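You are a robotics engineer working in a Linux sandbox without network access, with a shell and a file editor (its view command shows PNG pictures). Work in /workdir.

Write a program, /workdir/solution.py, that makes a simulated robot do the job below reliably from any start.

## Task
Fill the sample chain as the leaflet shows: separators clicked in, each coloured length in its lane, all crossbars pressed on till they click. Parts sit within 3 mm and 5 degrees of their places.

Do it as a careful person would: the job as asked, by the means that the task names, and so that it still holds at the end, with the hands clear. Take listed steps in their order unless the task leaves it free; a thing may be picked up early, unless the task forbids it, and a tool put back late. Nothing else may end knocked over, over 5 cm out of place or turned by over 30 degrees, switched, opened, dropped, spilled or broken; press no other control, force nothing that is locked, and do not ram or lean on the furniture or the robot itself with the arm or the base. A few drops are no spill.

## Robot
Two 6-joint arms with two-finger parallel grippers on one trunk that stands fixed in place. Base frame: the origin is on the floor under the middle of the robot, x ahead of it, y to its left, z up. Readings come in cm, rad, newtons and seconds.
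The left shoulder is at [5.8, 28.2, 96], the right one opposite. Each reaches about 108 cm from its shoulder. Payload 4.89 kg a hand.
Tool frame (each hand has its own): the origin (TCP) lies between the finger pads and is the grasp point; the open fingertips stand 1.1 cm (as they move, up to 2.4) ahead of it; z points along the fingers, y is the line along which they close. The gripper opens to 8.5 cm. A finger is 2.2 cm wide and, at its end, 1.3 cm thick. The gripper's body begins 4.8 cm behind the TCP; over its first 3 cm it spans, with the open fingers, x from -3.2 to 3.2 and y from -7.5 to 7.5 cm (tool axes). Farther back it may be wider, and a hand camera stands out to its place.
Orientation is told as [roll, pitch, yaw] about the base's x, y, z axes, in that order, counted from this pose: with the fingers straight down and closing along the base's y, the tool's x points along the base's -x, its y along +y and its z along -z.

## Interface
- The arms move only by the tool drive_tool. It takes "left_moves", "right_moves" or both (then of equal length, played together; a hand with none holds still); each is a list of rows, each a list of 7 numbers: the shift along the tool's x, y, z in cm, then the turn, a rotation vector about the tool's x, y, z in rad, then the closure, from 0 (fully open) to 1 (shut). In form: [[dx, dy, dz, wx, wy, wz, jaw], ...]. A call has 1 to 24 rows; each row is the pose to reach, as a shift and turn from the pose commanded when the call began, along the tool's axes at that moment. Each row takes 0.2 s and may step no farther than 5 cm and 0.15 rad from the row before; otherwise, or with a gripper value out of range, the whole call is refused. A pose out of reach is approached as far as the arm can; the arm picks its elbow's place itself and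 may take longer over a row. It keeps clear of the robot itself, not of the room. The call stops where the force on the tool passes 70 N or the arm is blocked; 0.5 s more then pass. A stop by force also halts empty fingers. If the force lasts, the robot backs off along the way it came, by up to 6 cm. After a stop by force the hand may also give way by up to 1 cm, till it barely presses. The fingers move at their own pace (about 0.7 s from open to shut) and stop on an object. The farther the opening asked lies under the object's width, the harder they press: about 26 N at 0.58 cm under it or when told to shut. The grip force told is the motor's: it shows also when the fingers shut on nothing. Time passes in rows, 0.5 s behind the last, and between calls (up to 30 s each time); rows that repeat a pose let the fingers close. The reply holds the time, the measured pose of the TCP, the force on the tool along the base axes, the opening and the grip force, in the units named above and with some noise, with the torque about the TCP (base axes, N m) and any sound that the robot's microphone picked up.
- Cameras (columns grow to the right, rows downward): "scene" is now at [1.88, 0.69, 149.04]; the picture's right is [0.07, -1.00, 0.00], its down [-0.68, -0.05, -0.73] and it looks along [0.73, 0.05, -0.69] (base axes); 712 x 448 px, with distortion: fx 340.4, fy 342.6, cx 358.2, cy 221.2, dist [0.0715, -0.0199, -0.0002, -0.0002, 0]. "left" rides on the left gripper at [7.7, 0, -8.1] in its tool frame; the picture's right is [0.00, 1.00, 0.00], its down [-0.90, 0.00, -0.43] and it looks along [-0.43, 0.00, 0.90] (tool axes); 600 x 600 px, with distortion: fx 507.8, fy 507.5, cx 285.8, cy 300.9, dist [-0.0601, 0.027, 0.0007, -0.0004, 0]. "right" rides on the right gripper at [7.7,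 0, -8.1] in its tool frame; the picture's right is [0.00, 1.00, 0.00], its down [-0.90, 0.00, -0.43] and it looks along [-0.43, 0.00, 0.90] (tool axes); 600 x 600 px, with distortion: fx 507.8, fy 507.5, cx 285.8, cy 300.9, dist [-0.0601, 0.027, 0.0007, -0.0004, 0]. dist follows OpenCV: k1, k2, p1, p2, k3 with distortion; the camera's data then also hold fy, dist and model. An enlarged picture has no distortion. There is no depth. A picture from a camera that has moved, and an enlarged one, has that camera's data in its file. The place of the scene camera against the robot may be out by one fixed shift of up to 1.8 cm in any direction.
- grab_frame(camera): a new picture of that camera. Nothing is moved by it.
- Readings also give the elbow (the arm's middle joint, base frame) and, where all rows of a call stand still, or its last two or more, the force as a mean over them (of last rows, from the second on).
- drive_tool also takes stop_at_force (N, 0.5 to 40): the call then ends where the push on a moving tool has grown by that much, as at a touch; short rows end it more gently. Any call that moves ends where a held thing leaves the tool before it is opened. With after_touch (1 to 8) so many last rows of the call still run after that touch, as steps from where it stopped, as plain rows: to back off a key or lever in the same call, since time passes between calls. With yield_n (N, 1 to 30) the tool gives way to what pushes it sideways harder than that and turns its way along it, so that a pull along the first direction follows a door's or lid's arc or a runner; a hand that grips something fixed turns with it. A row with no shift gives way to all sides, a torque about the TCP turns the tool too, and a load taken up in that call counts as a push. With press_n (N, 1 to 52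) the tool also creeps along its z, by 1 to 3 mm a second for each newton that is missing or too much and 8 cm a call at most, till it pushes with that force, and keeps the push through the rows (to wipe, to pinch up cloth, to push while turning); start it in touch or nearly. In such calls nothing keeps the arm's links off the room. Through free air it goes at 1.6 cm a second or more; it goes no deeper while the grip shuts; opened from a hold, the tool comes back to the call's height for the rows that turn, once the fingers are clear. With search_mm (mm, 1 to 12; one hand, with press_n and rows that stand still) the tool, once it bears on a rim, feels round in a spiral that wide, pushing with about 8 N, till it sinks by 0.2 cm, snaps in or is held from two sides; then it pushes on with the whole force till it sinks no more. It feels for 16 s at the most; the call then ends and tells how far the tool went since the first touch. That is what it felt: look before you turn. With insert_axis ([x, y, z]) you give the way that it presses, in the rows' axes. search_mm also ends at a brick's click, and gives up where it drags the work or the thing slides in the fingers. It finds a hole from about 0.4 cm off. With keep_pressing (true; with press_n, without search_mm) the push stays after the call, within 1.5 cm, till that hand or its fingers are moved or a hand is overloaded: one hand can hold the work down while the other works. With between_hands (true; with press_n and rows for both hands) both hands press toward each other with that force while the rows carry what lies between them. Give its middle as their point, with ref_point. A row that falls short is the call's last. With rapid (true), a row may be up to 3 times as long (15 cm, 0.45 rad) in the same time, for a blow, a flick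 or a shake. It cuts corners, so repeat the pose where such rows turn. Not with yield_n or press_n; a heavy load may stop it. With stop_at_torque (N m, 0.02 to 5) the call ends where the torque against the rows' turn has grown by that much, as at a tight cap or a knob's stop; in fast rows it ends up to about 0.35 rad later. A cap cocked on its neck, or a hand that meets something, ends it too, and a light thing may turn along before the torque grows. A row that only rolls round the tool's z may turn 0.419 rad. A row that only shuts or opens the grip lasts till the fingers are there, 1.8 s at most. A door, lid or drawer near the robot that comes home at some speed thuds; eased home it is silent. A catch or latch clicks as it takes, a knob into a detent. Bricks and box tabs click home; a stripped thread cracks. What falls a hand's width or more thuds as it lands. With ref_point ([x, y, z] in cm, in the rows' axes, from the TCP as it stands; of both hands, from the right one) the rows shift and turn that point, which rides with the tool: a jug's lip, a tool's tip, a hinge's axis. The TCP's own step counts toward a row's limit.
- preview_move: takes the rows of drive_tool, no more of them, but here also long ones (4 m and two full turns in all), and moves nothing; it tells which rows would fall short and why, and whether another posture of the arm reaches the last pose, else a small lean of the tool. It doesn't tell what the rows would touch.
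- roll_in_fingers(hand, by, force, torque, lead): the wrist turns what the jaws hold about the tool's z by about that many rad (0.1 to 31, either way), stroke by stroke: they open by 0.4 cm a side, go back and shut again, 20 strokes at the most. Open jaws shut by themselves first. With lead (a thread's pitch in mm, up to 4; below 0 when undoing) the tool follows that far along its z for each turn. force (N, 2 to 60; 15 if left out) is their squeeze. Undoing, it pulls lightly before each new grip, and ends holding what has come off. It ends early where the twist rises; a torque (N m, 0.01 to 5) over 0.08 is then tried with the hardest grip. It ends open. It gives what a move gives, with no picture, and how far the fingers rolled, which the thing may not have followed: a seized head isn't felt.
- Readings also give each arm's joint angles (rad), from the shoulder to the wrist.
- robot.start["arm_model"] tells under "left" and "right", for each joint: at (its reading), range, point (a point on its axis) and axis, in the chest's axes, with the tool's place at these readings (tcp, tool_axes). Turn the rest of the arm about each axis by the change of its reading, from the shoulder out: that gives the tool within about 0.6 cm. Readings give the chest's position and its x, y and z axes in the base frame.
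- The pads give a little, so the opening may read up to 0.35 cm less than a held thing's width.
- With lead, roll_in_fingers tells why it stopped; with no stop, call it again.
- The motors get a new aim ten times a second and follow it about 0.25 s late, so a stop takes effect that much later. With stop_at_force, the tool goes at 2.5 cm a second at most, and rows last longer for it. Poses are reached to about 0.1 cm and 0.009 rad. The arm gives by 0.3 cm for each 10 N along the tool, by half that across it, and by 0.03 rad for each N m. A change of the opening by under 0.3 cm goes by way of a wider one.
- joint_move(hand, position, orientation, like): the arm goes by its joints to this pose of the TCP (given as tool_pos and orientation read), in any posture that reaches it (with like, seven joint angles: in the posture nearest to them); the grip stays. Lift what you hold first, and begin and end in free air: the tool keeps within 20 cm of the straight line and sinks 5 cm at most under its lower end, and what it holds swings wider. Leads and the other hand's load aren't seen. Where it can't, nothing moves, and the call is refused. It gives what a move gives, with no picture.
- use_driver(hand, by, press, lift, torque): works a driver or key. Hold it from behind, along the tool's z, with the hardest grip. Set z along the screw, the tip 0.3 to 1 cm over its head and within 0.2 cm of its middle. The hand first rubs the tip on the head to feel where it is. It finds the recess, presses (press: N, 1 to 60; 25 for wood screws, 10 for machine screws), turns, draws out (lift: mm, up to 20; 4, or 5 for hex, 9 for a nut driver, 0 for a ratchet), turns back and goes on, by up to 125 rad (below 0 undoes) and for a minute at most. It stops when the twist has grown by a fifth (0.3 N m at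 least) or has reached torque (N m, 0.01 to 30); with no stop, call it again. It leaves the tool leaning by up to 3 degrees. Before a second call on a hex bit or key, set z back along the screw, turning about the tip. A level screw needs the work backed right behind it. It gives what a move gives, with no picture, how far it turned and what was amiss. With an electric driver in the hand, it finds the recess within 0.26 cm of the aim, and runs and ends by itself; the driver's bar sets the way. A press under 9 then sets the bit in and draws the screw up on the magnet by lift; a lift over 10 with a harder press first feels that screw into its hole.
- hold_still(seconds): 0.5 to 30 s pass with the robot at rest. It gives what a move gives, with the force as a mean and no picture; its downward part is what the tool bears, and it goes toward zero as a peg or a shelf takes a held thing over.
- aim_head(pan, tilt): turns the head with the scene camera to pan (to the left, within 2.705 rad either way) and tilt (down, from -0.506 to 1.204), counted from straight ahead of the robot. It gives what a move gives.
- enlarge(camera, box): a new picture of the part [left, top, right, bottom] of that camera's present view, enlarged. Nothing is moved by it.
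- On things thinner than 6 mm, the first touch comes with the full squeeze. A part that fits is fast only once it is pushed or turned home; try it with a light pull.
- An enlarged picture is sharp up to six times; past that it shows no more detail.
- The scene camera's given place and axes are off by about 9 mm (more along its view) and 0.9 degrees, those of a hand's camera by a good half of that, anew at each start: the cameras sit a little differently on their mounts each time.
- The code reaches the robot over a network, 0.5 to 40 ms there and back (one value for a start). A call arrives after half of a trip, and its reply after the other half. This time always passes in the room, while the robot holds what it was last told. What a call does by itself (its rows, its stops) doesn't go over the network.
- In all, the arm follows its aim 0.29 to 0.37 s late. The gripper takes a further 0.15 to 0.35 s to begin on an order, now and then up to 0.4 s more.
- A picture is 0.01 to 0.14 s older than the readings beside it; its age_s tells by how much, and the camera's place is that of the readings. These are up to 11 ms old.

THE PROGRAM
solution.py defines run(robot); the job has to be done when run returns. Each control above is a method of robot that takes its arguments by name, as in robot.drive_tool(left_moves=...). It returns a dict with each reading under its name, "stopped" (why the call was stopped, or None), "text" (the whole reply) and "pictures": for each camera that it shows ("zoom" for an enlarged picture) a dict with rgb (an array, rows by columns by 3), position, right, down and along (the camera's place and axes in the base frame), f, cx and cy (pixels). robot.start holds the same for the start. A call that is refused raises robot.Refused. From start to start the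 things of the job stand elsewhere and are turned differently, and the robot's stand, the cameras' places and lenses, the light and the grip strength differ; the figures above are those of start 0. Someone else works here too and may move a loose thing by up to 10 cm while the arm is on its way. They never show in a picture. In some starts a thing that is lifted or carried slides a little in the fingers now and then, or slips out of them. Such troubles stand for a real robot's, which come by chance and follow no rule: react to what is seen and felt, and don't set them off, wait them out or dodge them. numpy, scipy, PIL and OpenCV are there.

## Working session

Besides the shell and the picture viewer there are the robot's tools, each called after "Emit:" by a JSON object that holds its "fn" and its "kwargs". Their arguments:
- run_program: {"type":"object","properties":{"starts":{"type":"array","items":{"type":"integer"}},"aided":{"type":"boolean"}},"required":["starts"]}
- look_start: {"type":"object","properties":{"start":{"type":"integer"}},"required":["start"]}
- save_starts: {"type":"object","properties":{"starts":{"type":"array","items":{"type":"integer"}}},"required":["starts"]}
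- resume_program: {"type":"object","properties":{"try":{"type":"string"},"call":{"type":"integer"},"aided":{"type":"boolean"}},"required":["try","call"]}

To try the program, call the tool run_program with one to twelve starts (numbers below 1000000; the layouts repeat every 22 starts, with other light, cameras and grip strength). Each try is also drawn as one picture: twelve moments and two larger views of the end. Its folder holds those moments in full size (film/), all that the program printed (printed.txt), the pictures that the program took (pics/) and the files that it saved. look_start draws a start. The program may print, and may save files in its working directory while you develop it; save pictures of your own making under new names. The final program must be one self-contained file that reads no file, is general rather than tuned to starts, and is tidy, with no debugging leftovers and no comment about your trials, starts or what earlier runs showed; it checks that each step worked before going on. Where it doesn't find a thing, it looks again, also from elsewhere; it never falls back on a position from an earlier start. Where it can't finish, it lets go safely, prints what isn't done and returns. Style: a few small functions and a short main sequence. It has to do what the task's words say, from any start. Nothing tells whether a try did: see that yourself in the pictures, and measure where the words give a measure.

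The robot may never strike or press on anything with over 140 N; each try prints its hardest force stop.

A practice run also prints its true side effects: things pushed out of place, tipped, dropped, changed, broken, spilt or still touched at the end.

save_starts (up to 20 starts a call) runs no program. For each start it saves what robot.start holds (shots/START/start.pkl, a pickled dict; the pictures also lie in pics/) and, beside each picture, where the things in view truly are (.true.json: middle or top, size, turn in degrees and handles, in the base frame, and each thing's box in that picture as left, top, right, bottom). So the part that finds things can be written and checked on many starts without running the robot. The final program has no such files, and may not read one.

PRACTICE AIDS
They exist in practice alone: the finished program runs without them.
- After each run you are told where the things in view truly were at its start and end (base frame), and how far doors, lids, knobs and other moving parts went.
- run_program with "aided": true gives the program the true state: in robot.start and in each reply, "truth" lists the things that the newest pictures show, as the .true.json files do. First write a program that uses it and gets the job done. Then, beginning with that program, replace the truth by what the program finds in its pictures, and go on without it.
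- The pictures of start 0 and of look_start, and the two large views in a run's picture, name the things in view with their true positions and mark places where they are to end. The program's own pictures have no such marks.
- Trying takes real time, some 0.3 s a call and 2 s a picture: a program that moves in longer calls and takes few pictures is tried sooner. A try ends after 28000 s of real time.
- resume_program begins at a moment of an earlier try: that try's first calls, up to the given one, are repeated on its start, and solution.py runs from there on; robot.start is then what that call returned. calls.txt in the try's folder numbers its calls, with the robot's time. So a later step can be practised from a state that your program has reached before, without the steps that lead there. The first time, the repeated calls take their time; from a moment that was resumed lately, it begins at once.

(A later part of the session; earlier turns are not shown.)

Emit:
{"fn": "run_program", "kwargs": {"starts": [23,25,26,29,30,34,35,36,37,38], "aided": true}}

```text
start 23: the program ran to its end; ended at 1281 s after 600 calls; force stops 0; side effects: none; picture: runs/019_start23/film.png
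truly, at the start (base frame, cm): orange servo cable sample middle [90.5, -1.3, 76.2], turned -104.0 degrees; blue air hose sample middle [97.5, -3.1, 76.0], turned -104.0 degrees; grey control cable sample middle [94.0, -2.2, 76.1], turned -104.0 degrees; green encoder cable sample middle [87.0, -0.5, 76.0], turned -104.0 degrees; separator middle [81.5, 26.4, 76.3], turned -63.0 degrees; separator middle [84.0, 21.4, 76.3], turned -63.0 degrees; separator middle [85.5, 28.4, 76.3], turned -63.0 degrees; separator middle [88.0, 23.4, 76.3], turned -63.0 degrees; separator middle [89.5, 30.5, 76.3], turned -63.0 degrees; separator middle [92.0, 25.4, 76.3], turned -63.0 degrees; crossbar middle [78.7, -32.5, 75.7], turned -34.0 degrees; crossbar middle [84.7, -37.1, 75.7], turned 166.0 degrees; crossbar middle [64.2, -33.8, 74.6], turned -1.0 degrees; crossbar middle [95.3, -42.0, 75.7], turned 162.0 degrees; crossbar middle [95.0, -25.0, 74.6], turned -61.0 degrees; crossbar stand middle [86.1, -37.4, 74.9], turned -98.0 degrees
truly, at the end (base frame, cm): orange servo cable sample middle [90.5, -1.3, 76.2], turned -104.0 degrees; blue air hose sample middle [97.5, -3.1, 76.0], turned -104.0 degrees; grey control cable sample middle [94.0, -2.2, 76.1], turned -104.0 degrees; green encoder cable sample middle [87.0, -0.5, 76.0], turned -104.0 degrees; separator middle [79.0, 22.8, 74.3], turned 32.0 degrees; separator middle [72.4, -12.9, 75.3], turned -92.0 degrees; separator middle [86.9, 16.3, 74.3], turned 93.0 degrees; separator middle [82.9, 12.8, 74.7], turned -79.0 degrees; separator middle [70.9, -10.6, 76.7], turned -91.0 degrees; separator middle [92.0, 25.4, 76.3], turned -63.0 degrees; crossbar middle [78.7, -32.5, 75.7], turned -34.0 degrees; crossbar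 middle [84.7, -37.1, 75.7], turned 166.0 degrees; crossbar middle [64.2, -33.8, 74.6], turned -1.0 degrees; crossbar middle [95.3, -42.0, 75.7], turned 162.0 degrees; crossbar middle [95.0, -25.0, 74.6], turned -61.0 degrees
seated 1 calls 600 retries []

start 25: the program ran to its end; ended at 1092 s after 546 calls; force stops 0; side effects: none; picture: runs/019_start25/film.png
truly, at the start (base frame, cm): orange servo cable sample middle [96.5, 15.6, 76.2], turned -99.0 degrees; blue air hose sample middle [103.6, 14.5, 76.0], turned -99.0 degrees; grey control cable sample middle [100.1, 15.1, 76.1], turned -99.0 degrees; green encoder cable sample middle [93.0, 16.1, 76.0], turned -99.0 degrees; separator middle [71.5, 40.6, 76.3], turned -99.0 degrees; separator middle [70.6, 35.1, 76.3], turned -99.0 degrees; separator middle [76.0, 39.8, 76.3], turned -99.0 degrees; separator middle [75.0, 34.3, 76.3], turned -99.0 degrees; separator middle [80.4, 39.1, 76.3], turned -99.0 degrees; separator middle [79.5, 33.6, 76.3], turned -99.0 degrees; crossbar middle [74.2, -14.7, 74.8], turned -101.0 degrees; crossbar middle [69.9, -37.3, 74.6], turned -153.0 degrees; crossbar middle [81.0, -35.9, 75.2], turned 155.0 degrees; crossbar middle [88.6, -21.0, 75.4], turned 155.0 degrees; crossbar middle [105.8, -10.5, 74.6], turned 3.0 degrees; separator stand middle [75.5, 37.1, 74.6], turned -99.0 degrees
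truly, at the end (base frame, cm): orange servo cable sample middle [96.5, 15.6, 76.2], turned -99.0 degrees; blue air hose sample middle [103.6, 14.5, 76.0], turned -99.0 degrees; grey control cable sample middle [100.1, 15.1, 76.1], turned -99.0 degrees; green encoder cable sample middle [93.0, 16.1, 76.0], turned -99.0 degrees; separator middle [73.4, 26.3, 74.4], turned -83.0 degrees; separator middle [73.2, 29.0, 74.3], turned 53.0 degrees; separator middle [75.4, 12.8, 75.7], turned -120.0 degrees; separator middle [75.9, -0.6, 76.7], turned -90.0 degrees; separator middle [77.6, 12.9, 75.3], turned -86.0 degrees; separator middle [75.9, -3.9, 76.4], turned 85.0 degrees; crossbar middle [74.2, -14.7, 74.8], turned -101.0 degrees; crossbar middle [69.9, -37.3, 74.6], turned -153.0 degrees; crossbar middle [81.0, -35.9, 75.2], turned 155.0 degrees; crossbar middle [88.6, -21.0, 75.4], turned 155.0 degrees; crossbar middle [105.8, -10.5, 74.6], turned 3.0 degrees
seated 1 calls 546 retries []

start 26: the program ran to its end; ended at 2302 s after 1008 calls; force stops 0; side effects: none; picture: runs/019_start26/film.png
truly, at the start (base frame, cm): orange servo cable sample middle [88.2, 7.5, 76.2], turned -89.0 degrees; blue air hose sample middle [95.4, 7.6, 76.0], turned -89.0 degrees; grey control cable sample middle [100.8, -0.4, 74.7], turned -91.0 degrees; green encoder cable sample middle [84.6, 7.4, 76.0], turned -89.0 degrees; separator middle [67.3, 41.3, 76.3], turned -87.0 degrees; separator middle [67.7, 35.7, 76.3], turned -87.0 degrees; separator middle [71.8, 41.5, 76.3], turned -87.0 degrees; separator middle [72.1, 35.9, 76.3], turned -87.0 degrees; separator middle [76.3, 41.8, 76.3], turned -87.0 degrees; separator middle [76.6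, 36.2, 76.3], turned -87.0 degrees; crossbar middle [67.6, -13.6, 75.2], turned 107.0 degrees; crossbar middle [81.9, -37.2, 74.6], turned 149.0 degrees; crossbar middle [64.4, -25.8, 74.6], turned -25.0 degrees; crossbar middle [88.1, -18.2, 74.6], turned -110.0 degrees; crossbar middle [97.4, -34.4, 74.6], turned 150.0 degrees; separator stand middle [72.0, 38.7, 74.6], turned -87.0 degrees
truly, at the end (base frame, cm): orange servo cable sample middle [88.2, 7.5, 76.2], turned -89.0 degrees; blue air hose sample middle [95.4, 7.6, 76.0], turned -89.0 degrees; grey control cable sample middle [100.8, -0.4, 74.7], turned -91.0 degrees; green encoder cable sample middle [84.6, 7.4, 76.0], turned -89.0 degrees; separator middle [67.8, 31.9, 75.3], turned -95.0 degrees; separator middle [72.4, 2.2, 75.3], turned -91.0 degrees; separator middle [75.0, 12.3, 75.7], turned 140.0 degrees; separator middle [76.1, -0.6, 76.7], turned -90.0 degrees; separator middle [70.0, 3.9, 75.8], turned -177.0 degrees; separator middle [74.3, 6.6, 76.5], turned 90.0 degrees; crossbar middle [67.6, -13.6, 75.2], turned 107.0 degrees; crossbar middle [81.9, -37.2, 74.6], turned 149.0 degrees; crossbar middle [64.4, -25.8, 74.6], turned -25.0 degrees; crossbar middle [88.1, -18.2, 74.6], turned -110.0 degrees; crossbar middle [97.4, -34.4, 74.6], turned 150.0 degrees; cable rest middle [90.0, 7.5, 75.0], turned -89.0 degrees
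seated 1 calls 1008 retries []

start 29: the program ran to its end; ended at 1375 s after 660 calls; force stops 0; side effects: none; picture: runs/019_start29/film.png
truly, at the start (base frame, cm): orange servo cable sample middle [92.8, 13.6, 76.2], turned -91.0 degrees; blue air hose sample middle [100.0, 13.5, 76.0], turned -91.0 degrees; grey control cable sample middle [96.4, 13.6, 76.1], turned -91.0 degrees; green encoder cable sample middle [89.2, 13.7, 76.0], turned -91.0 degrees; separator middle [69.8, 48.4, 76.3], turned -56.0 degrees; separator middle [73.0, 43.8, 76.3], turned -56.0 degrees; separator middle [73.5, 50.9, 76.3], turned -56.0 degrees; separator middle [76.7, 46.3, 76.3], turned -56.0 degrees; separator middle [77.3, 53.5, 76.3], turned -56.0 degrees; separator middle [80.4, 48.8, 76.3], turned -56.0 degrees; crossbar middle [95.8, -10.7, 74.6], turned -151.0 degrees; crossbar middle [61.5, -6.4, 74.6], turned -5.0 degrees; crossbar middle [81.9, -23.1, 75.7], turned 177.0 degrees; crossbar middle [74.4, -4.5, 75.2], turned -108.0 degrees; crossbar middle [102.3, -20.2, 74.6], turned -92.0 degrees; crossbar stand middle [77.9, -19.2, 74.9], turned -90.0 degrees
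truly, at the end (base frame, cm): orange servo cable sample middle [92.8, 13.6, 76.2], turned -91.0 degrees; blue air hose sample middle [100.0, 13.5, 76.0], turned -91.0 degrees; grey control cable sample middle [96.4, 13.6, 76.1], turned -91.0 degrees; green encoder cable sample middle [89.2, 13.7, 76.0], turned -91.0 degrees; separator middle [71.8, 45.9, 75.9], turned -55.0 degrees; separator middle [74.6, 6.2, 75.3], turned -81.0 degrees; separator middle [73.5, 9.4, 76.7], turned -90.0 degrees; separator middle [75.0, 23.5, 75.3], turned 64.0 degrees; separator middle [76.0, 17.5, 76.3], turned -96.0 degrees; separator middle [72.4, 15.6, 77.2], turned -84.0 degrees; crossbar middle [95.8, -10.7, 74.6], turned -151.0 degrees; crossbar middle [61.5, -6.4, 74.6], turned -5.0 degrees; crossbar middle [81.9, -23.1, 75.7], turned 177.0 degrees; crossbar middle [74.4, -4.5, 75.2], turned -108.0 degrees; crossbar middle [102.3, -20.2, 74.6], turned -92.0 degrees; separator stand middle [75.1, 48.7, 74.6], turned -56.0 degrees
seated 1 calls 660 retries []

start 30: the program ran to its end; ended at 1558 s after 742 calls; force stops 0; side effects: none; picture: runs/019_start30/film.png
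truly, at the start (base frame, cm): orange servo cable sample middle [90.3, 1.5, 76.2], turned -104.0 degrees; blue air hose sample middle [97.3, -0.2, 76.0], turned -104.0 degrees; grey control cable sample middle [93.8, 0.6, 76.1], turned -104.0 degrees; green encoder cable sample middle [86.8, 2.3, 76.0], turned -104.0 degrees; separator middle [69.7, 37.4, 76.3], turned -103.0 degrees; separator middle [68.4, 31.9, 76.3], turned -103.0 degrees; separator middle [74.1, 36.4, 76.3], turned -103.0 degrees; separator middle [72.8, 30.9, 76.3], turned -103.0 degrees; separator middle [78.4, 35.4, 76.3], turned -103.0 degrees; separator middle [77.2, 29.9, 76.3], turned -103.0 degrees; crossbar middle [65.8, -24.8, 74.9], turned 91.0 degrees; crossbar middle [98.0, -25.8, 74.6], turned -126.0 degrees; crossbar middle [71.9, -30.1, 75.1], turned -102.0 degrees; crossbar middle [86.1, -41.7, 74.6], turned -113.0 degrees; crossbar middle [87.5, -29.9, 75.7], turned -1.0 degrees; separator stand middle [73.4, 33.6, 74.6], turned -103.0 degrees
truly, at the end (base frame, cm): orange servo cable sample middle [90.3, 1.5, 76.2], turned -104.0 degrees; blue air hose sample middle [97.3, -0.2, 76.0], turned -104.0 degrees; grey control cable sample middle [93.8, 0.6, 76.1], turned -104.0 degrees; green encoder cable sample middle [86.8, 2.3, 76.0], turned -104.0 degrees; separator middle [72.6, 5.6, 76.7], turned 89.0 degrees; separator middle [76.2, 11.5, 75.9], turned -93.0 degrees; separator middle [81.5, 34.2, 74.7], turned 71.0 degrees; separator middle [70.9, -5.6, 76.7], turned -91.0 degrees; separator middle [74.4, -8.0, 75.3], turned -95.0 degrees; separator middle [74.2, 1.6, 75.7], turned 10.0 degrees; crossbar middle [65.8, -24.8, 74.9], turned 91.0 degrees; crossbar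 middle [98.0, -25.8, 74.6], turned -126.0 degrees; crossbar middle [71.9, -30.1, 75.1], turned -102.0 degrees; crossbar middle [86.1, -41.7, 74.6], turned -113.0 degrees; crossbar middle [87.5, -29.9, 75.7], turned -1.0 degrees
seated 1 calls 742 retries []

start 34: the program ran to its end; ended at 1029 s after 490 calls; force stops 0; side effects: none; picture: runs/019_start34/film.png
truly, at the start (base frame, cm): orange servo cable sample middle [89.2, -6.2, 76.2], turned -101.0 degrees; blue air hose sample middle [96.2, -7.6, 76.0], turned -101.0 degrees; grey control cable sample middle [92.7, -6.9, 76.1], turned -101.0 degrees; green encoder cable sample middle [85.6, -5.5, 76.0], turned -101.0 degrees; separator middle [73.3, 31.4, 76.3], turned -123.0 degrees; separator middle [70.2, 26.7, 76.3], turned -123.0 degrees; separator middle [77.0, 28.9, 76.3], turned -123.0 degrees; separator middle [74.0, 24.3, 76.3], turned -123.0 degrees; separator middle [80.8, 26.5, 76.3], turned -123.0 degrees; separator middle [77.7, 21.8, 76.3], turned -123.0 degrees; crossbar middle [68.5, -36.5, 75.7], turned 8.0 degrees; crossbar middle [74.4, -42.4, 75.6], turned -155.0 degrees; crossbar middle [70.6, -26.2, 74.6], turned 90.0 degrees; crossbar middle [83.6, -48.4, 74.6], turned 149.0 degrees; crossbar middle [93.3, -37.6, 74.9], turned 51.0 degrees; separator stand middle [75.5, 26.6, 74.6], turned -123.0 degrees
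truly, at the end (base frame, cm): orange servo cable sample middle [89.2, -6.2, 76.2], turned -101.0 degrees; blue air hose sample middle [96.2, -7.6, 76.0], turned -101.0 degrees; grey control cable sample middle [92.7, -6.9, 76.1], turned -101.0 degrees; green encoder cable sample middle [85.6, -5.5, 76.0], turned -101.0 degrees; separator middle [73.4, 15.4, 75.6], turned -111.0 degrees; separator middle [72.1, 17.9, 75.1], turned 68.0 degrees; separator middle [76.4, 4.0, 75.6], turned 5.0 degrees; separator middle [70.9, -10.6, 76.7], turned -90.0 degrees; separator middle [72.2, -12.9, 75.3], turned -92.0 degrees; separator middle [77.6, 14.7, 74.9], turned 139.0 degrees; crossbar middle [68.5, -36.5, 75.7], turned 8.0 degrees; crossbar middle [74.4, -42.4, 75.6], turned -155.0 degrees; crossbar middle [70.6, -26.2, 74.6], turned 90.0 degrees; crossbar middle [83.6, -48.4, 74.6], turned 149.0 degrees; crossbar middle [93.3, -37.6, 74.9], turned 51.0 degrees
seated 1 calls 490 retries []

start 35: the program ran to its end; ended at 1113 s after 538 calls; force stops 0; side effects: none; picture: runs/019_start35/film.png
truly, at the start (base frame, cm): orange servo cable sample middle [96.0, 20.6, 76.2], turned -83.0 degrees; blue air hose sample middle [103.2, 21.4, 76.0], turned -83.0 degrees; grey control cable sample middle [99.6, 21.0, 76.1], turned -83.0 degrees; green encoder cable sample middle [92.4, 20.2, 76.0], turned -83.0 degrees; separator middle [73.8, 49.8, 76.3], turned -98.0 degrees; separator middle [73.0, 44.3, 76.3], turned -98.0 degrees; separator middle [78.2, 49.1, 76.3], turned -98.0 degrees; separator middle [77.4, 43.6, 76.3], turned -98.0 degrees; separator middle [82.7, 48.5, 76.3], turned -98.0 degrees; separator middle [81.9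, 42.9, 76.3], turned -98.0 degrees; crossbar middle [99.1, -16.8, 75.7], turned 169.0 degrees; crossbar middle [71.8, -18.8, 74.6], turned 169.0 degrees; crossbar middle [73.4, -7.9, 74.9], turned 61.0 degrees; crossbar middle [86.8, -16.1, 75.7], turned -8.0 degrees; crossbar middle [100.4, -1.6, 74.6], turned -111.0 degrees; separator stand middle [77.8, 46.4, 74.6], turned -98.0 degrees
truly, at the end (base frame, cm): orange servo cable sample middle [96.0, 20.6, 76.2], turned -83.0 degrees; blue air hose sample middle [103.2, 21.4, 76.0], turned -83.0 degrees; grey control cable sample middle [99.6, 21.0, 76.1], turned -83.0 degrees; green encoder cable sample middle [92.4, 20.2, 76.0], turned -83.0 degrees; separator middle [75.6, 35.3, 75.1], turned 84.0 degrees; separator middle [79.2, 26.2, 77.2], turned -92.0 degrees; separator middle [79.7, 39.5, 75.3], turned -93.0 degrees; separator middle [75.9, 9.4, 76.7], turned -90.0 degrees; separator middle [77.4, 11.7, 75.3], turned -87.0 degrees; separator middle [79.0, 14.9, 76.7], turned 90.0 degrees; crossbar middle [99.1, -16.8, 75.7], turned 169.0 degrees; crossbar middle [71.8, -18.8, 74.6], turned 169.0 degrees; crossbar middle [73.4, -7.9, 74.9], turned 61.0 degrees; crossbar middle [86.8, -16.1, 75.7], turned -8.0 degrees; crossbar middle [100.4, -1.6, 74.6], turned -111.0 degrees
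seated 1 calls 538 retries []

start 36: the program ran to its end; ended at 997 s after 489 calls; force stops 0; side effects: none; picture: runs/019_start36/film.png
truly, at the start (base frame, cm): orange servo cable sample middle [94.2, 12.8, 76.2], turned -96.0 degrees; blue air hose sample middle [101.3, 12.0, 76.0], turned -96.0 degrees; grey control cable sample middle [97.7, 12.4, 76.1], turned -96.0 degrees; green encoder cable sample middle [90.6, 13.2, 76.0], turned -96.0 degrees; separator middle [80.0, 41.9, 76.3], turned -63.0 degrees; separator middle [82.5, 36.9, 76.3], turned -63.0 degrees; separator middle [84.0, 43.9, 76.3], turned -63.0 degrees; separator middle [86.5, 38.9, 76.3], turned -63.0 degrees; separator middle [88.0, 45.9, 76.3], turned -63.0 degrees; separator middle [90.5, 40.9, 76.3], turned -63.0 degrees; crossbar middle [67.6, -4.5, 74.6], turned -13.0 degrees; crossbar middle [84.9, -22.5, 75.7], turned 6.0 degrees; crossbar middle [74.5, -34.8, 74.6], turned 115.0 degrees; crossbar middle [76.5, -21.9, 75.7], turned -35.0 degrees; crossbar middle [100.2, -28.1, 74.9], turned -133.0 degrees; crossbar stand middle [84.6, -25.0, 74.9], turned -84.0 degrees
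truly, at the end (base frame, cm): orange servo cable sample middle [94.2, 12.8, 76.2], turned -96.0 degrees; blue air hose sample middle [101.3, 12.0, 76.0], turned -96.0 degrees; grey control cable sample middle [97.7, 12.4, 76.1], turned -96.0 degrees; green encoder cable sample middle [90.6, 13.2, 76.0], turned -96.0 degrees; separator middle [81.1, 10.4, 77.2], turned -84.0 degrees; separator middle [79.8, 18.8, 75.3], turned -93.0 degrees; separator middle [75.9, 4.4, 76.7], turned -90.0 degrees; separator middle [83.7, 33.8, 74.7], turned -66.0 degrees; separator middle [89.6, 27.6, 74.3], turned 130.0 degrees; separator middle [86.0, 31.1, 74.3], turned -160.0 degrees; crossbar middle [67.6, -4.5, 74.6], turned -13.0 degrees; crossbar middle [84.9, -22.5, 75.7], turned 6.0 degrees; crossbar middle [74.5, -34.8, 74.6], turned 115.0 degrees; crossbar middle [76.5, -21.9, 75.7], turned -35.0 degrees; crossbar middle [100.2, -28.1, 74.9], turned -133.0 degrees
seated 1 calls 489 retries []

start 37: the program ran to its end; ended at 1053 s after 504 calls; force stops 0; side effects: none; picture: runs/019_start37/film.png
truly, at the start (base frame, cm): orange servo cable sample middle [89.5, 6.9, 76.2], turned -88.0 degrees; blue air hose sample middle [96.7, 7.1, 76.0], turned -88.0 degrees; grey control cable sample middle [101.6, 17.2, 74.7], turned -91.0 degrees; green encoder cable sample middle [85.9, 6.8, 76.0], turned -88.0 degrees; separator middle [82.8, 38.8, 76.3], turned -121.0 degrees; separator middle [79.8, 34.0, 76.3], turned -121.0 degrees; separator middle [86.6, 36.4, 76.3], turned -121.0 degrees; separator middle [83.7, 31.7, 76.3], turned -121.0 degrees; separator middle [90.4, 34.1, 76.3], turned -121.0 degrees; separator middle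 [87.5, 29.3, 76.3], turned -121.0 degrees; crossbar middle [64.5, -21.3, 74.6], turned 39.0 degrees; crossbar middle [77.2, -14.8, 75.2], turned 124.0 degrees; crossbar middle [80.0, -25.0, 75.7], turned 0.0 degrees; crossbar middle [85.4, -34.6, 74.9], turned 3.0 degrees; crossbar middle [98.5, -19.8, 74.6], turned 145.0 degrees; separator stand middle [85.2, 34.0, 74.6], turned -122.0 degrees
truly, at the end (base frame, cm): orange servo cable sample middle [89.5, 6.9, 76.2], turned -88.0 degrees; blue air hose sample middle [96.7, 7.1, 76.0], turned -88.0 degrees; grey control cable sample middle [101.6, 17.2, 74.7], turned -91.0 degrees; green encoder cable sample middle [85.9, 6.8, 76.0], turned -88.0 degrees; separator middle [81.4, 32.4, 76.2], turned -117.0 degrees; separator middle [72.6, 14.0, 75.6], turned -163.0 degrees; separator middle [71.2, 2.0, 75.5], turned 72.0 degrees; separator middle [76.1, -0.6, 76.7], turned -89.0 degrees; separator middle [75.1, -2.9, 75.3], turned -90.0 degrees; separator middle [82.6, 11.9, 74.3], turned -4.0 degrees; crossbar middle [64.5, -21.3, 74.6], turned 39.0 degrees; crossbar middle [77.2, -14.8, 75.2], turned 124.0 degrees; crossbar middle [80.0, -25.0, 75.7], turned 0.0 degrees; crossbar middle [85.4, -34.6, 74.9], turned 3.0 degrees; crossbar middle [98.5, -19.8, 74.6], turned 145.0 degrees
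seated 1 calls 504 retries []

start 38: the program ran to its end; ended at 1912 s after 872 calls; force stops 0; side effects: none; picture: runs/019_start38/film.png
truly, at the start (base frame, cm): orange servo cable sample middle [92.3, 4.1, 76.2], turned -95.0 degrees; blue air hose sample middle [99.5, 3.5, 76.0], turned -95.0 degrees; grey control cable sample middle [95.9, 3.8, 76.1], turned -95.0 degrees; green encoder cable sample middle [88.7, 4.4, 76.0], turned -95.0 degrees; separator middle [65.6, 35.3, 76.3], turned -82.0 degrees; separator middle [66.4, 29.8, 76.3], turned -82.0 degrees; separator middle [70.1, 36.0, 76.3], turned -82.0 degrees; separator middle [70.9, 30.4, 76.3], turned -82.0 degrees; separator middle [74.5, 36.6, 76.3], turned -82.0 degrees; separator middle [75.3, 31.1, 76.3], turned -82.0 degrees; crossbar middle [64.2, -35.8, 74.6], turned 16.0 degrees; crossbar middle [92.7, -28.3, 74.9], turned -179.0 degrees; crossbar middle [85.0, -41.6, 74.6], turned -97.0 degrees; crossbar middle [98.7, -33.7, 74.6], turned -20.0 degrees; crossbar middle [64.6, -22.4, 74.6], turned -148.0 degrees; separator stand middle [70.5, 33.2, 74.6], turned -82.0 degrees
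truly, at the end (base frame, cm): orange servo cable sample middle [92.3, 4.1, 76.2], turned -95.0 degrees; blue air hose sample middle [99.5, 3.5, 76.0], turned -95.0 degrees; grey control cable sample middle [95.9, 3.8, 76.1], turned -95.0 degrees; green encoder cable sample middle [88.7, 4.4, 76.0], turned -95.0 degrees; separator middle [67.2, 36.0, 75.2], turned -95.0 degrees; separator middle [74.8, -8.5, 75.3], turned -92.0 degrees; separator middle [74.1, 7.6, 76.4], turned -89.0 degrees; separator middle [71.1, 6.4, 76.6], turned -10.0 degrees; separator middle [74.2, 14.8, 76.6], turned -86.0 degrees; separator middle [72.6, 34.3, 74.9], turned 77.0 degrees; crossbar middle [64.2, -35.8, 74.6], turned 16.0 degrees; crossbar middle [92.7, -28.3, 74.9], turned -179.0 degrees; crossbar middle [85.0, -41.6, 74.6], turned -97.0 degrees; crossbar middle [98.7, -33.7, 74.6], turned -20.0 degrees; crossbar middle [64.6, -22.4, 74.6], turned -148.0 degrees
seated 0 calls 872 retries []
```

```bash
cd /workdir; ls; ls runs | tail -15; wc -l src/*.py; cat dev/e15.py
```

```text
dev
pics
runs
shots
solution.py
src
start0
tmp
018_start4
018_start6
018_start7
018_start8
018_start9
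019_start23
019_start25
019_start26
019_start29
019_start30
019_start34
019_start35
019_start36
019_start37
019_start38
   96 src/a_core.py
  171 src/b_things.py
  216 src/c_pictures.py
  180 src/d_arms.py
   91 src/e_chain.py
  127 src/f_parts.py
  113 src/g_plan.py
  133 src/h_bench.py
  252 src/i_actions.py
   57 src/z_main.py
 1436 total

# ---- experiment: ways to lift a separator lying flat between the floor bars; then the finder on forced drops
RNG=np.random.default_rng()
def loose_truth(eye,known):
    T=[(apply(inverse(eye.chain),t['centre'])*[1,1,0]+Z*(t['centre'][2]-74),t) for t in _S['robot'].truth if t['name']=='separator']
    return [(c,t) for c,t in T if all(np.linalg.norm(apply(k.at,-1.6*Z)-c)>0.7 for k in known if k.kind is SEPARATOR)]
def tipz(arm): return apply(arm.pose,Z*fingertip(float(arm.reading('grip_width'))))[2]
def down_tool(arm,point,along,w,roll=0.0):
    along=unit(along*[1,1,0]); T=slide(point)@spin(Z,np.arctan2(along[1],along[0])-np.pi/2)@spin(X,roll)@FINGERS_DOWN@slide(Z,-fingertip(w))
    return min(T@EITHER_WAY,key=arm.strain)
def feel(arm,tool,w,depth):
    arm.opening=w; arm.go(tool); arm.move(lifted(tool,0.9),pace=0.5,stop_at_force=3); arm.settle(lifted(tool,0.9))
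    return arm.move(lifted(tool,-depth),pace=0.1,stop_at_force=1.5)
def probes(bench,arm,y):
    for w in RNG.permutation([0.3,0.8,1.1,1.4,1.7,2.0])[:3]:
        s=feel(arm,down_tool(arm,np.array([0,y,1.6]),Y,w),w,0.9); print('PROBE w %.1f read %.2f stop %d tipz %.2f y %.2f'%(w,arm.reading('grip_width'),bool(s),tipz(arm),arm.pose[1,3]-y)); arm.move(lifted(arm.pose,2.5),pace=1.0)
    arm.rise()
def trial(bench,arm,th,how):
    foot=apply(th.at,-2.6*Z); foot[2]=1.6
    if how in('foot','footpress'): w=3.0; tool=down_tool(arm,foot+0.4*th.at[:3,2]*[1,1,0],th.at[:3,1],w)
    else: w=1.2; tool=down_tool(arm,foot,th.at[:3,2],w,{'ridge':0,'ridgeroll':0.08,'ridgepress':0}[how])
    s=feel(arm,tool,w,0.45); z0=tipz(arm); P=arm.pose; off=(P[:3,3]-tool[:3,3])[:2]
    if how.endswith('press'): arm.move(lifted(P,-0.12),lifted(P,-0.12)); P=lifted(P,-0.12)
    arm.opening=0.0; arm.drive([P]*2); w1=float(arm.reading('grip_width')); z1=tipz(arm); F=arm.reading('wrist_force')
    arm.move(lifted(P,1.5),pace=0.4); w2=float(arm.reading('grip_width'))
    s2=arm.move(lifted(P,4.0),lifted(P,7.0),lifted(P,4.0),pace=3); w3=float(arm.reading('grip_width')); arm.look()
    L=min(loose_truth(arm.eye,[]),key=lambda p:np.linalg.norm(p[0][:2]-foot[:2]),default=(np.zeros(3),{'tilt':-1}))
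    print('TRIAL %s %s foot %s axis %s stop %d off %s tipz %.2f -> %.2f F %s w %.2f %.2f %.2f grip %.0f truth %s tilt %s %s'%(how,'UP' if L[0][2]>3.5 else 'no',foot[:2],th.at[:3,2],bool(s),off,z0,z1,F,w1,w2,w3,arm.reading('grip_force'),L[0],L[1]['tilt'],s2))
    arm.move(lifted(P,0.7),pace=0.6,stop_at_force=3); arm.move(lifted(P,0.1),pace=0.15,stop_at_force=2); arm.set_fingers(w+0.4); arm.move(lifted(P,2),pace=1); arm.rise()
def gap_trials(bench):
    y=float(RNG.choice([-8.4,-2.8,2.8,8.4])); th=next(t for t in bench.loose if t.kind is SEPARATOR); side=RNG.choice([-1,1])
    goal=slide([-0.6*side,y,1.1])@spin(Z,RNG.uniform(-.15,.15))@spin(Y,0.3*side)@slide(Z,3.2)
    plan=plan_grip(bench.arms,th,goal@EITHER_WAY,Relief(bench.others(th)),[0],span(-0.4,0.4,0.2)); arm=pick(bench,th,plan); put_down(bench,arm,plan.goal); th=bench.loose[-1]
    th.at=slide([0.8*side,y,3.0]); probes(bench,arm,-y)
    for how in RNG.permutation(['foot','footpress','ridge','ridgeroll','ridgepress']):
        for k in range(4):
            if not bench.inspect(th,arm): print('not found'); return
            foot=apply(th.at,-2.6*Z)
            if how.startswith('foot') or abs(foot[0])<0.35: break
            p=plan_drag(arm,(th.at@upper_face(th)[0])[:3,3],-foot[0]*X,Relief(bench.others(th)))
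            if not p.arm: print('no drag'); break
            drag(bench,th,p)
        if abs(th.at[2,2])>0.5: print('not flat'); return
        trial(bench,arm,th,how)
    bench.inspect(th,arm)
def drop_trials(bench):
    fallen=[]
    for k in range(5):
        stand=next(t for t in bench.loose if t.kind is STAND); S=apply(stand.at,SOCKETS)
        ths=[t for t in bench.loose if t.kind is SEPARATOR and t.at[2,2]>.99 and cdist([t.place],S).min()<.5]
        if not ths: return
        seat=[s for kd,s in bench.empty_seats() if kd is SEPARATOR][RNG.integers(3)]
        plan,th=min(((plan_grip(bench.arms,t,seat@EITHER_WAY,Relief(bench.others(t)),[0],span(-0.4,0.4,0.2)),t) for t in ths),key=lambda p:p[0].cost)
        if not plan.arm: continue
        try:
            arm=pick(bench,th,plan)
            if k==1: click_in(bench,arm,seat); continue
            tool=plan.goal@inverse(arm.load.at); start=arm.raised(arm.pose); way=[start]+[arm.raised(p) for p in arm.path(start,arm.raised(tool),3.6)]; way+=way[-1:]*3
            j=int(RNG.integers(0,len(way)-3)); back=inverse(arm.pose); arm.load=None; arm.opening=3.0
            arm.readings.update(arm.robot.drive_tool(**{arm.name+'_moves':[[*step_of(back@p).tolist(),1.0 if i<j else 0.65] for i,p in enumerate(way[:j+3][:24])]}))
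            print(' #%d forced drop row %d of %d at'%(_S['n'],j,len(way)-3),arm.pose[:3,3])
        except Failed as e: print('natural',e)
        n=_S['n']; recover(bench); bench.overview([-14,36],(-40,55)); eye=bench.arms[0].eye; L=loose_truth(eye,bench.others())
        if bench.missing(SEPARATOR)>0 and not L: bench.from_above(np.zeros(3)); L=loose_truth(eye,bench.others())
        print('FINDER calls %d missing %d unknown'%(_S['n']-n,bench.missing(SEPARATOR)),[(c,t['tilt']) for c,t in L])
        for c,t in L[:bench.missing(SEPARATOR)]:
            th=Thing(SEPARATOR,slide(c+1.6*Z))
            if bench.inspect(th): bench.loose.append(th)
def experiment(robot):
    bench=Bench(robot); bench.find_chain(); bench.take_stock(); bench.survey(); _save()
    for part in (gap_trials,drop_trials):
        try: part(bench)
        except Failed as e: print('part failed',e); recover(bench)
        _save()
    let_go(bench)
```

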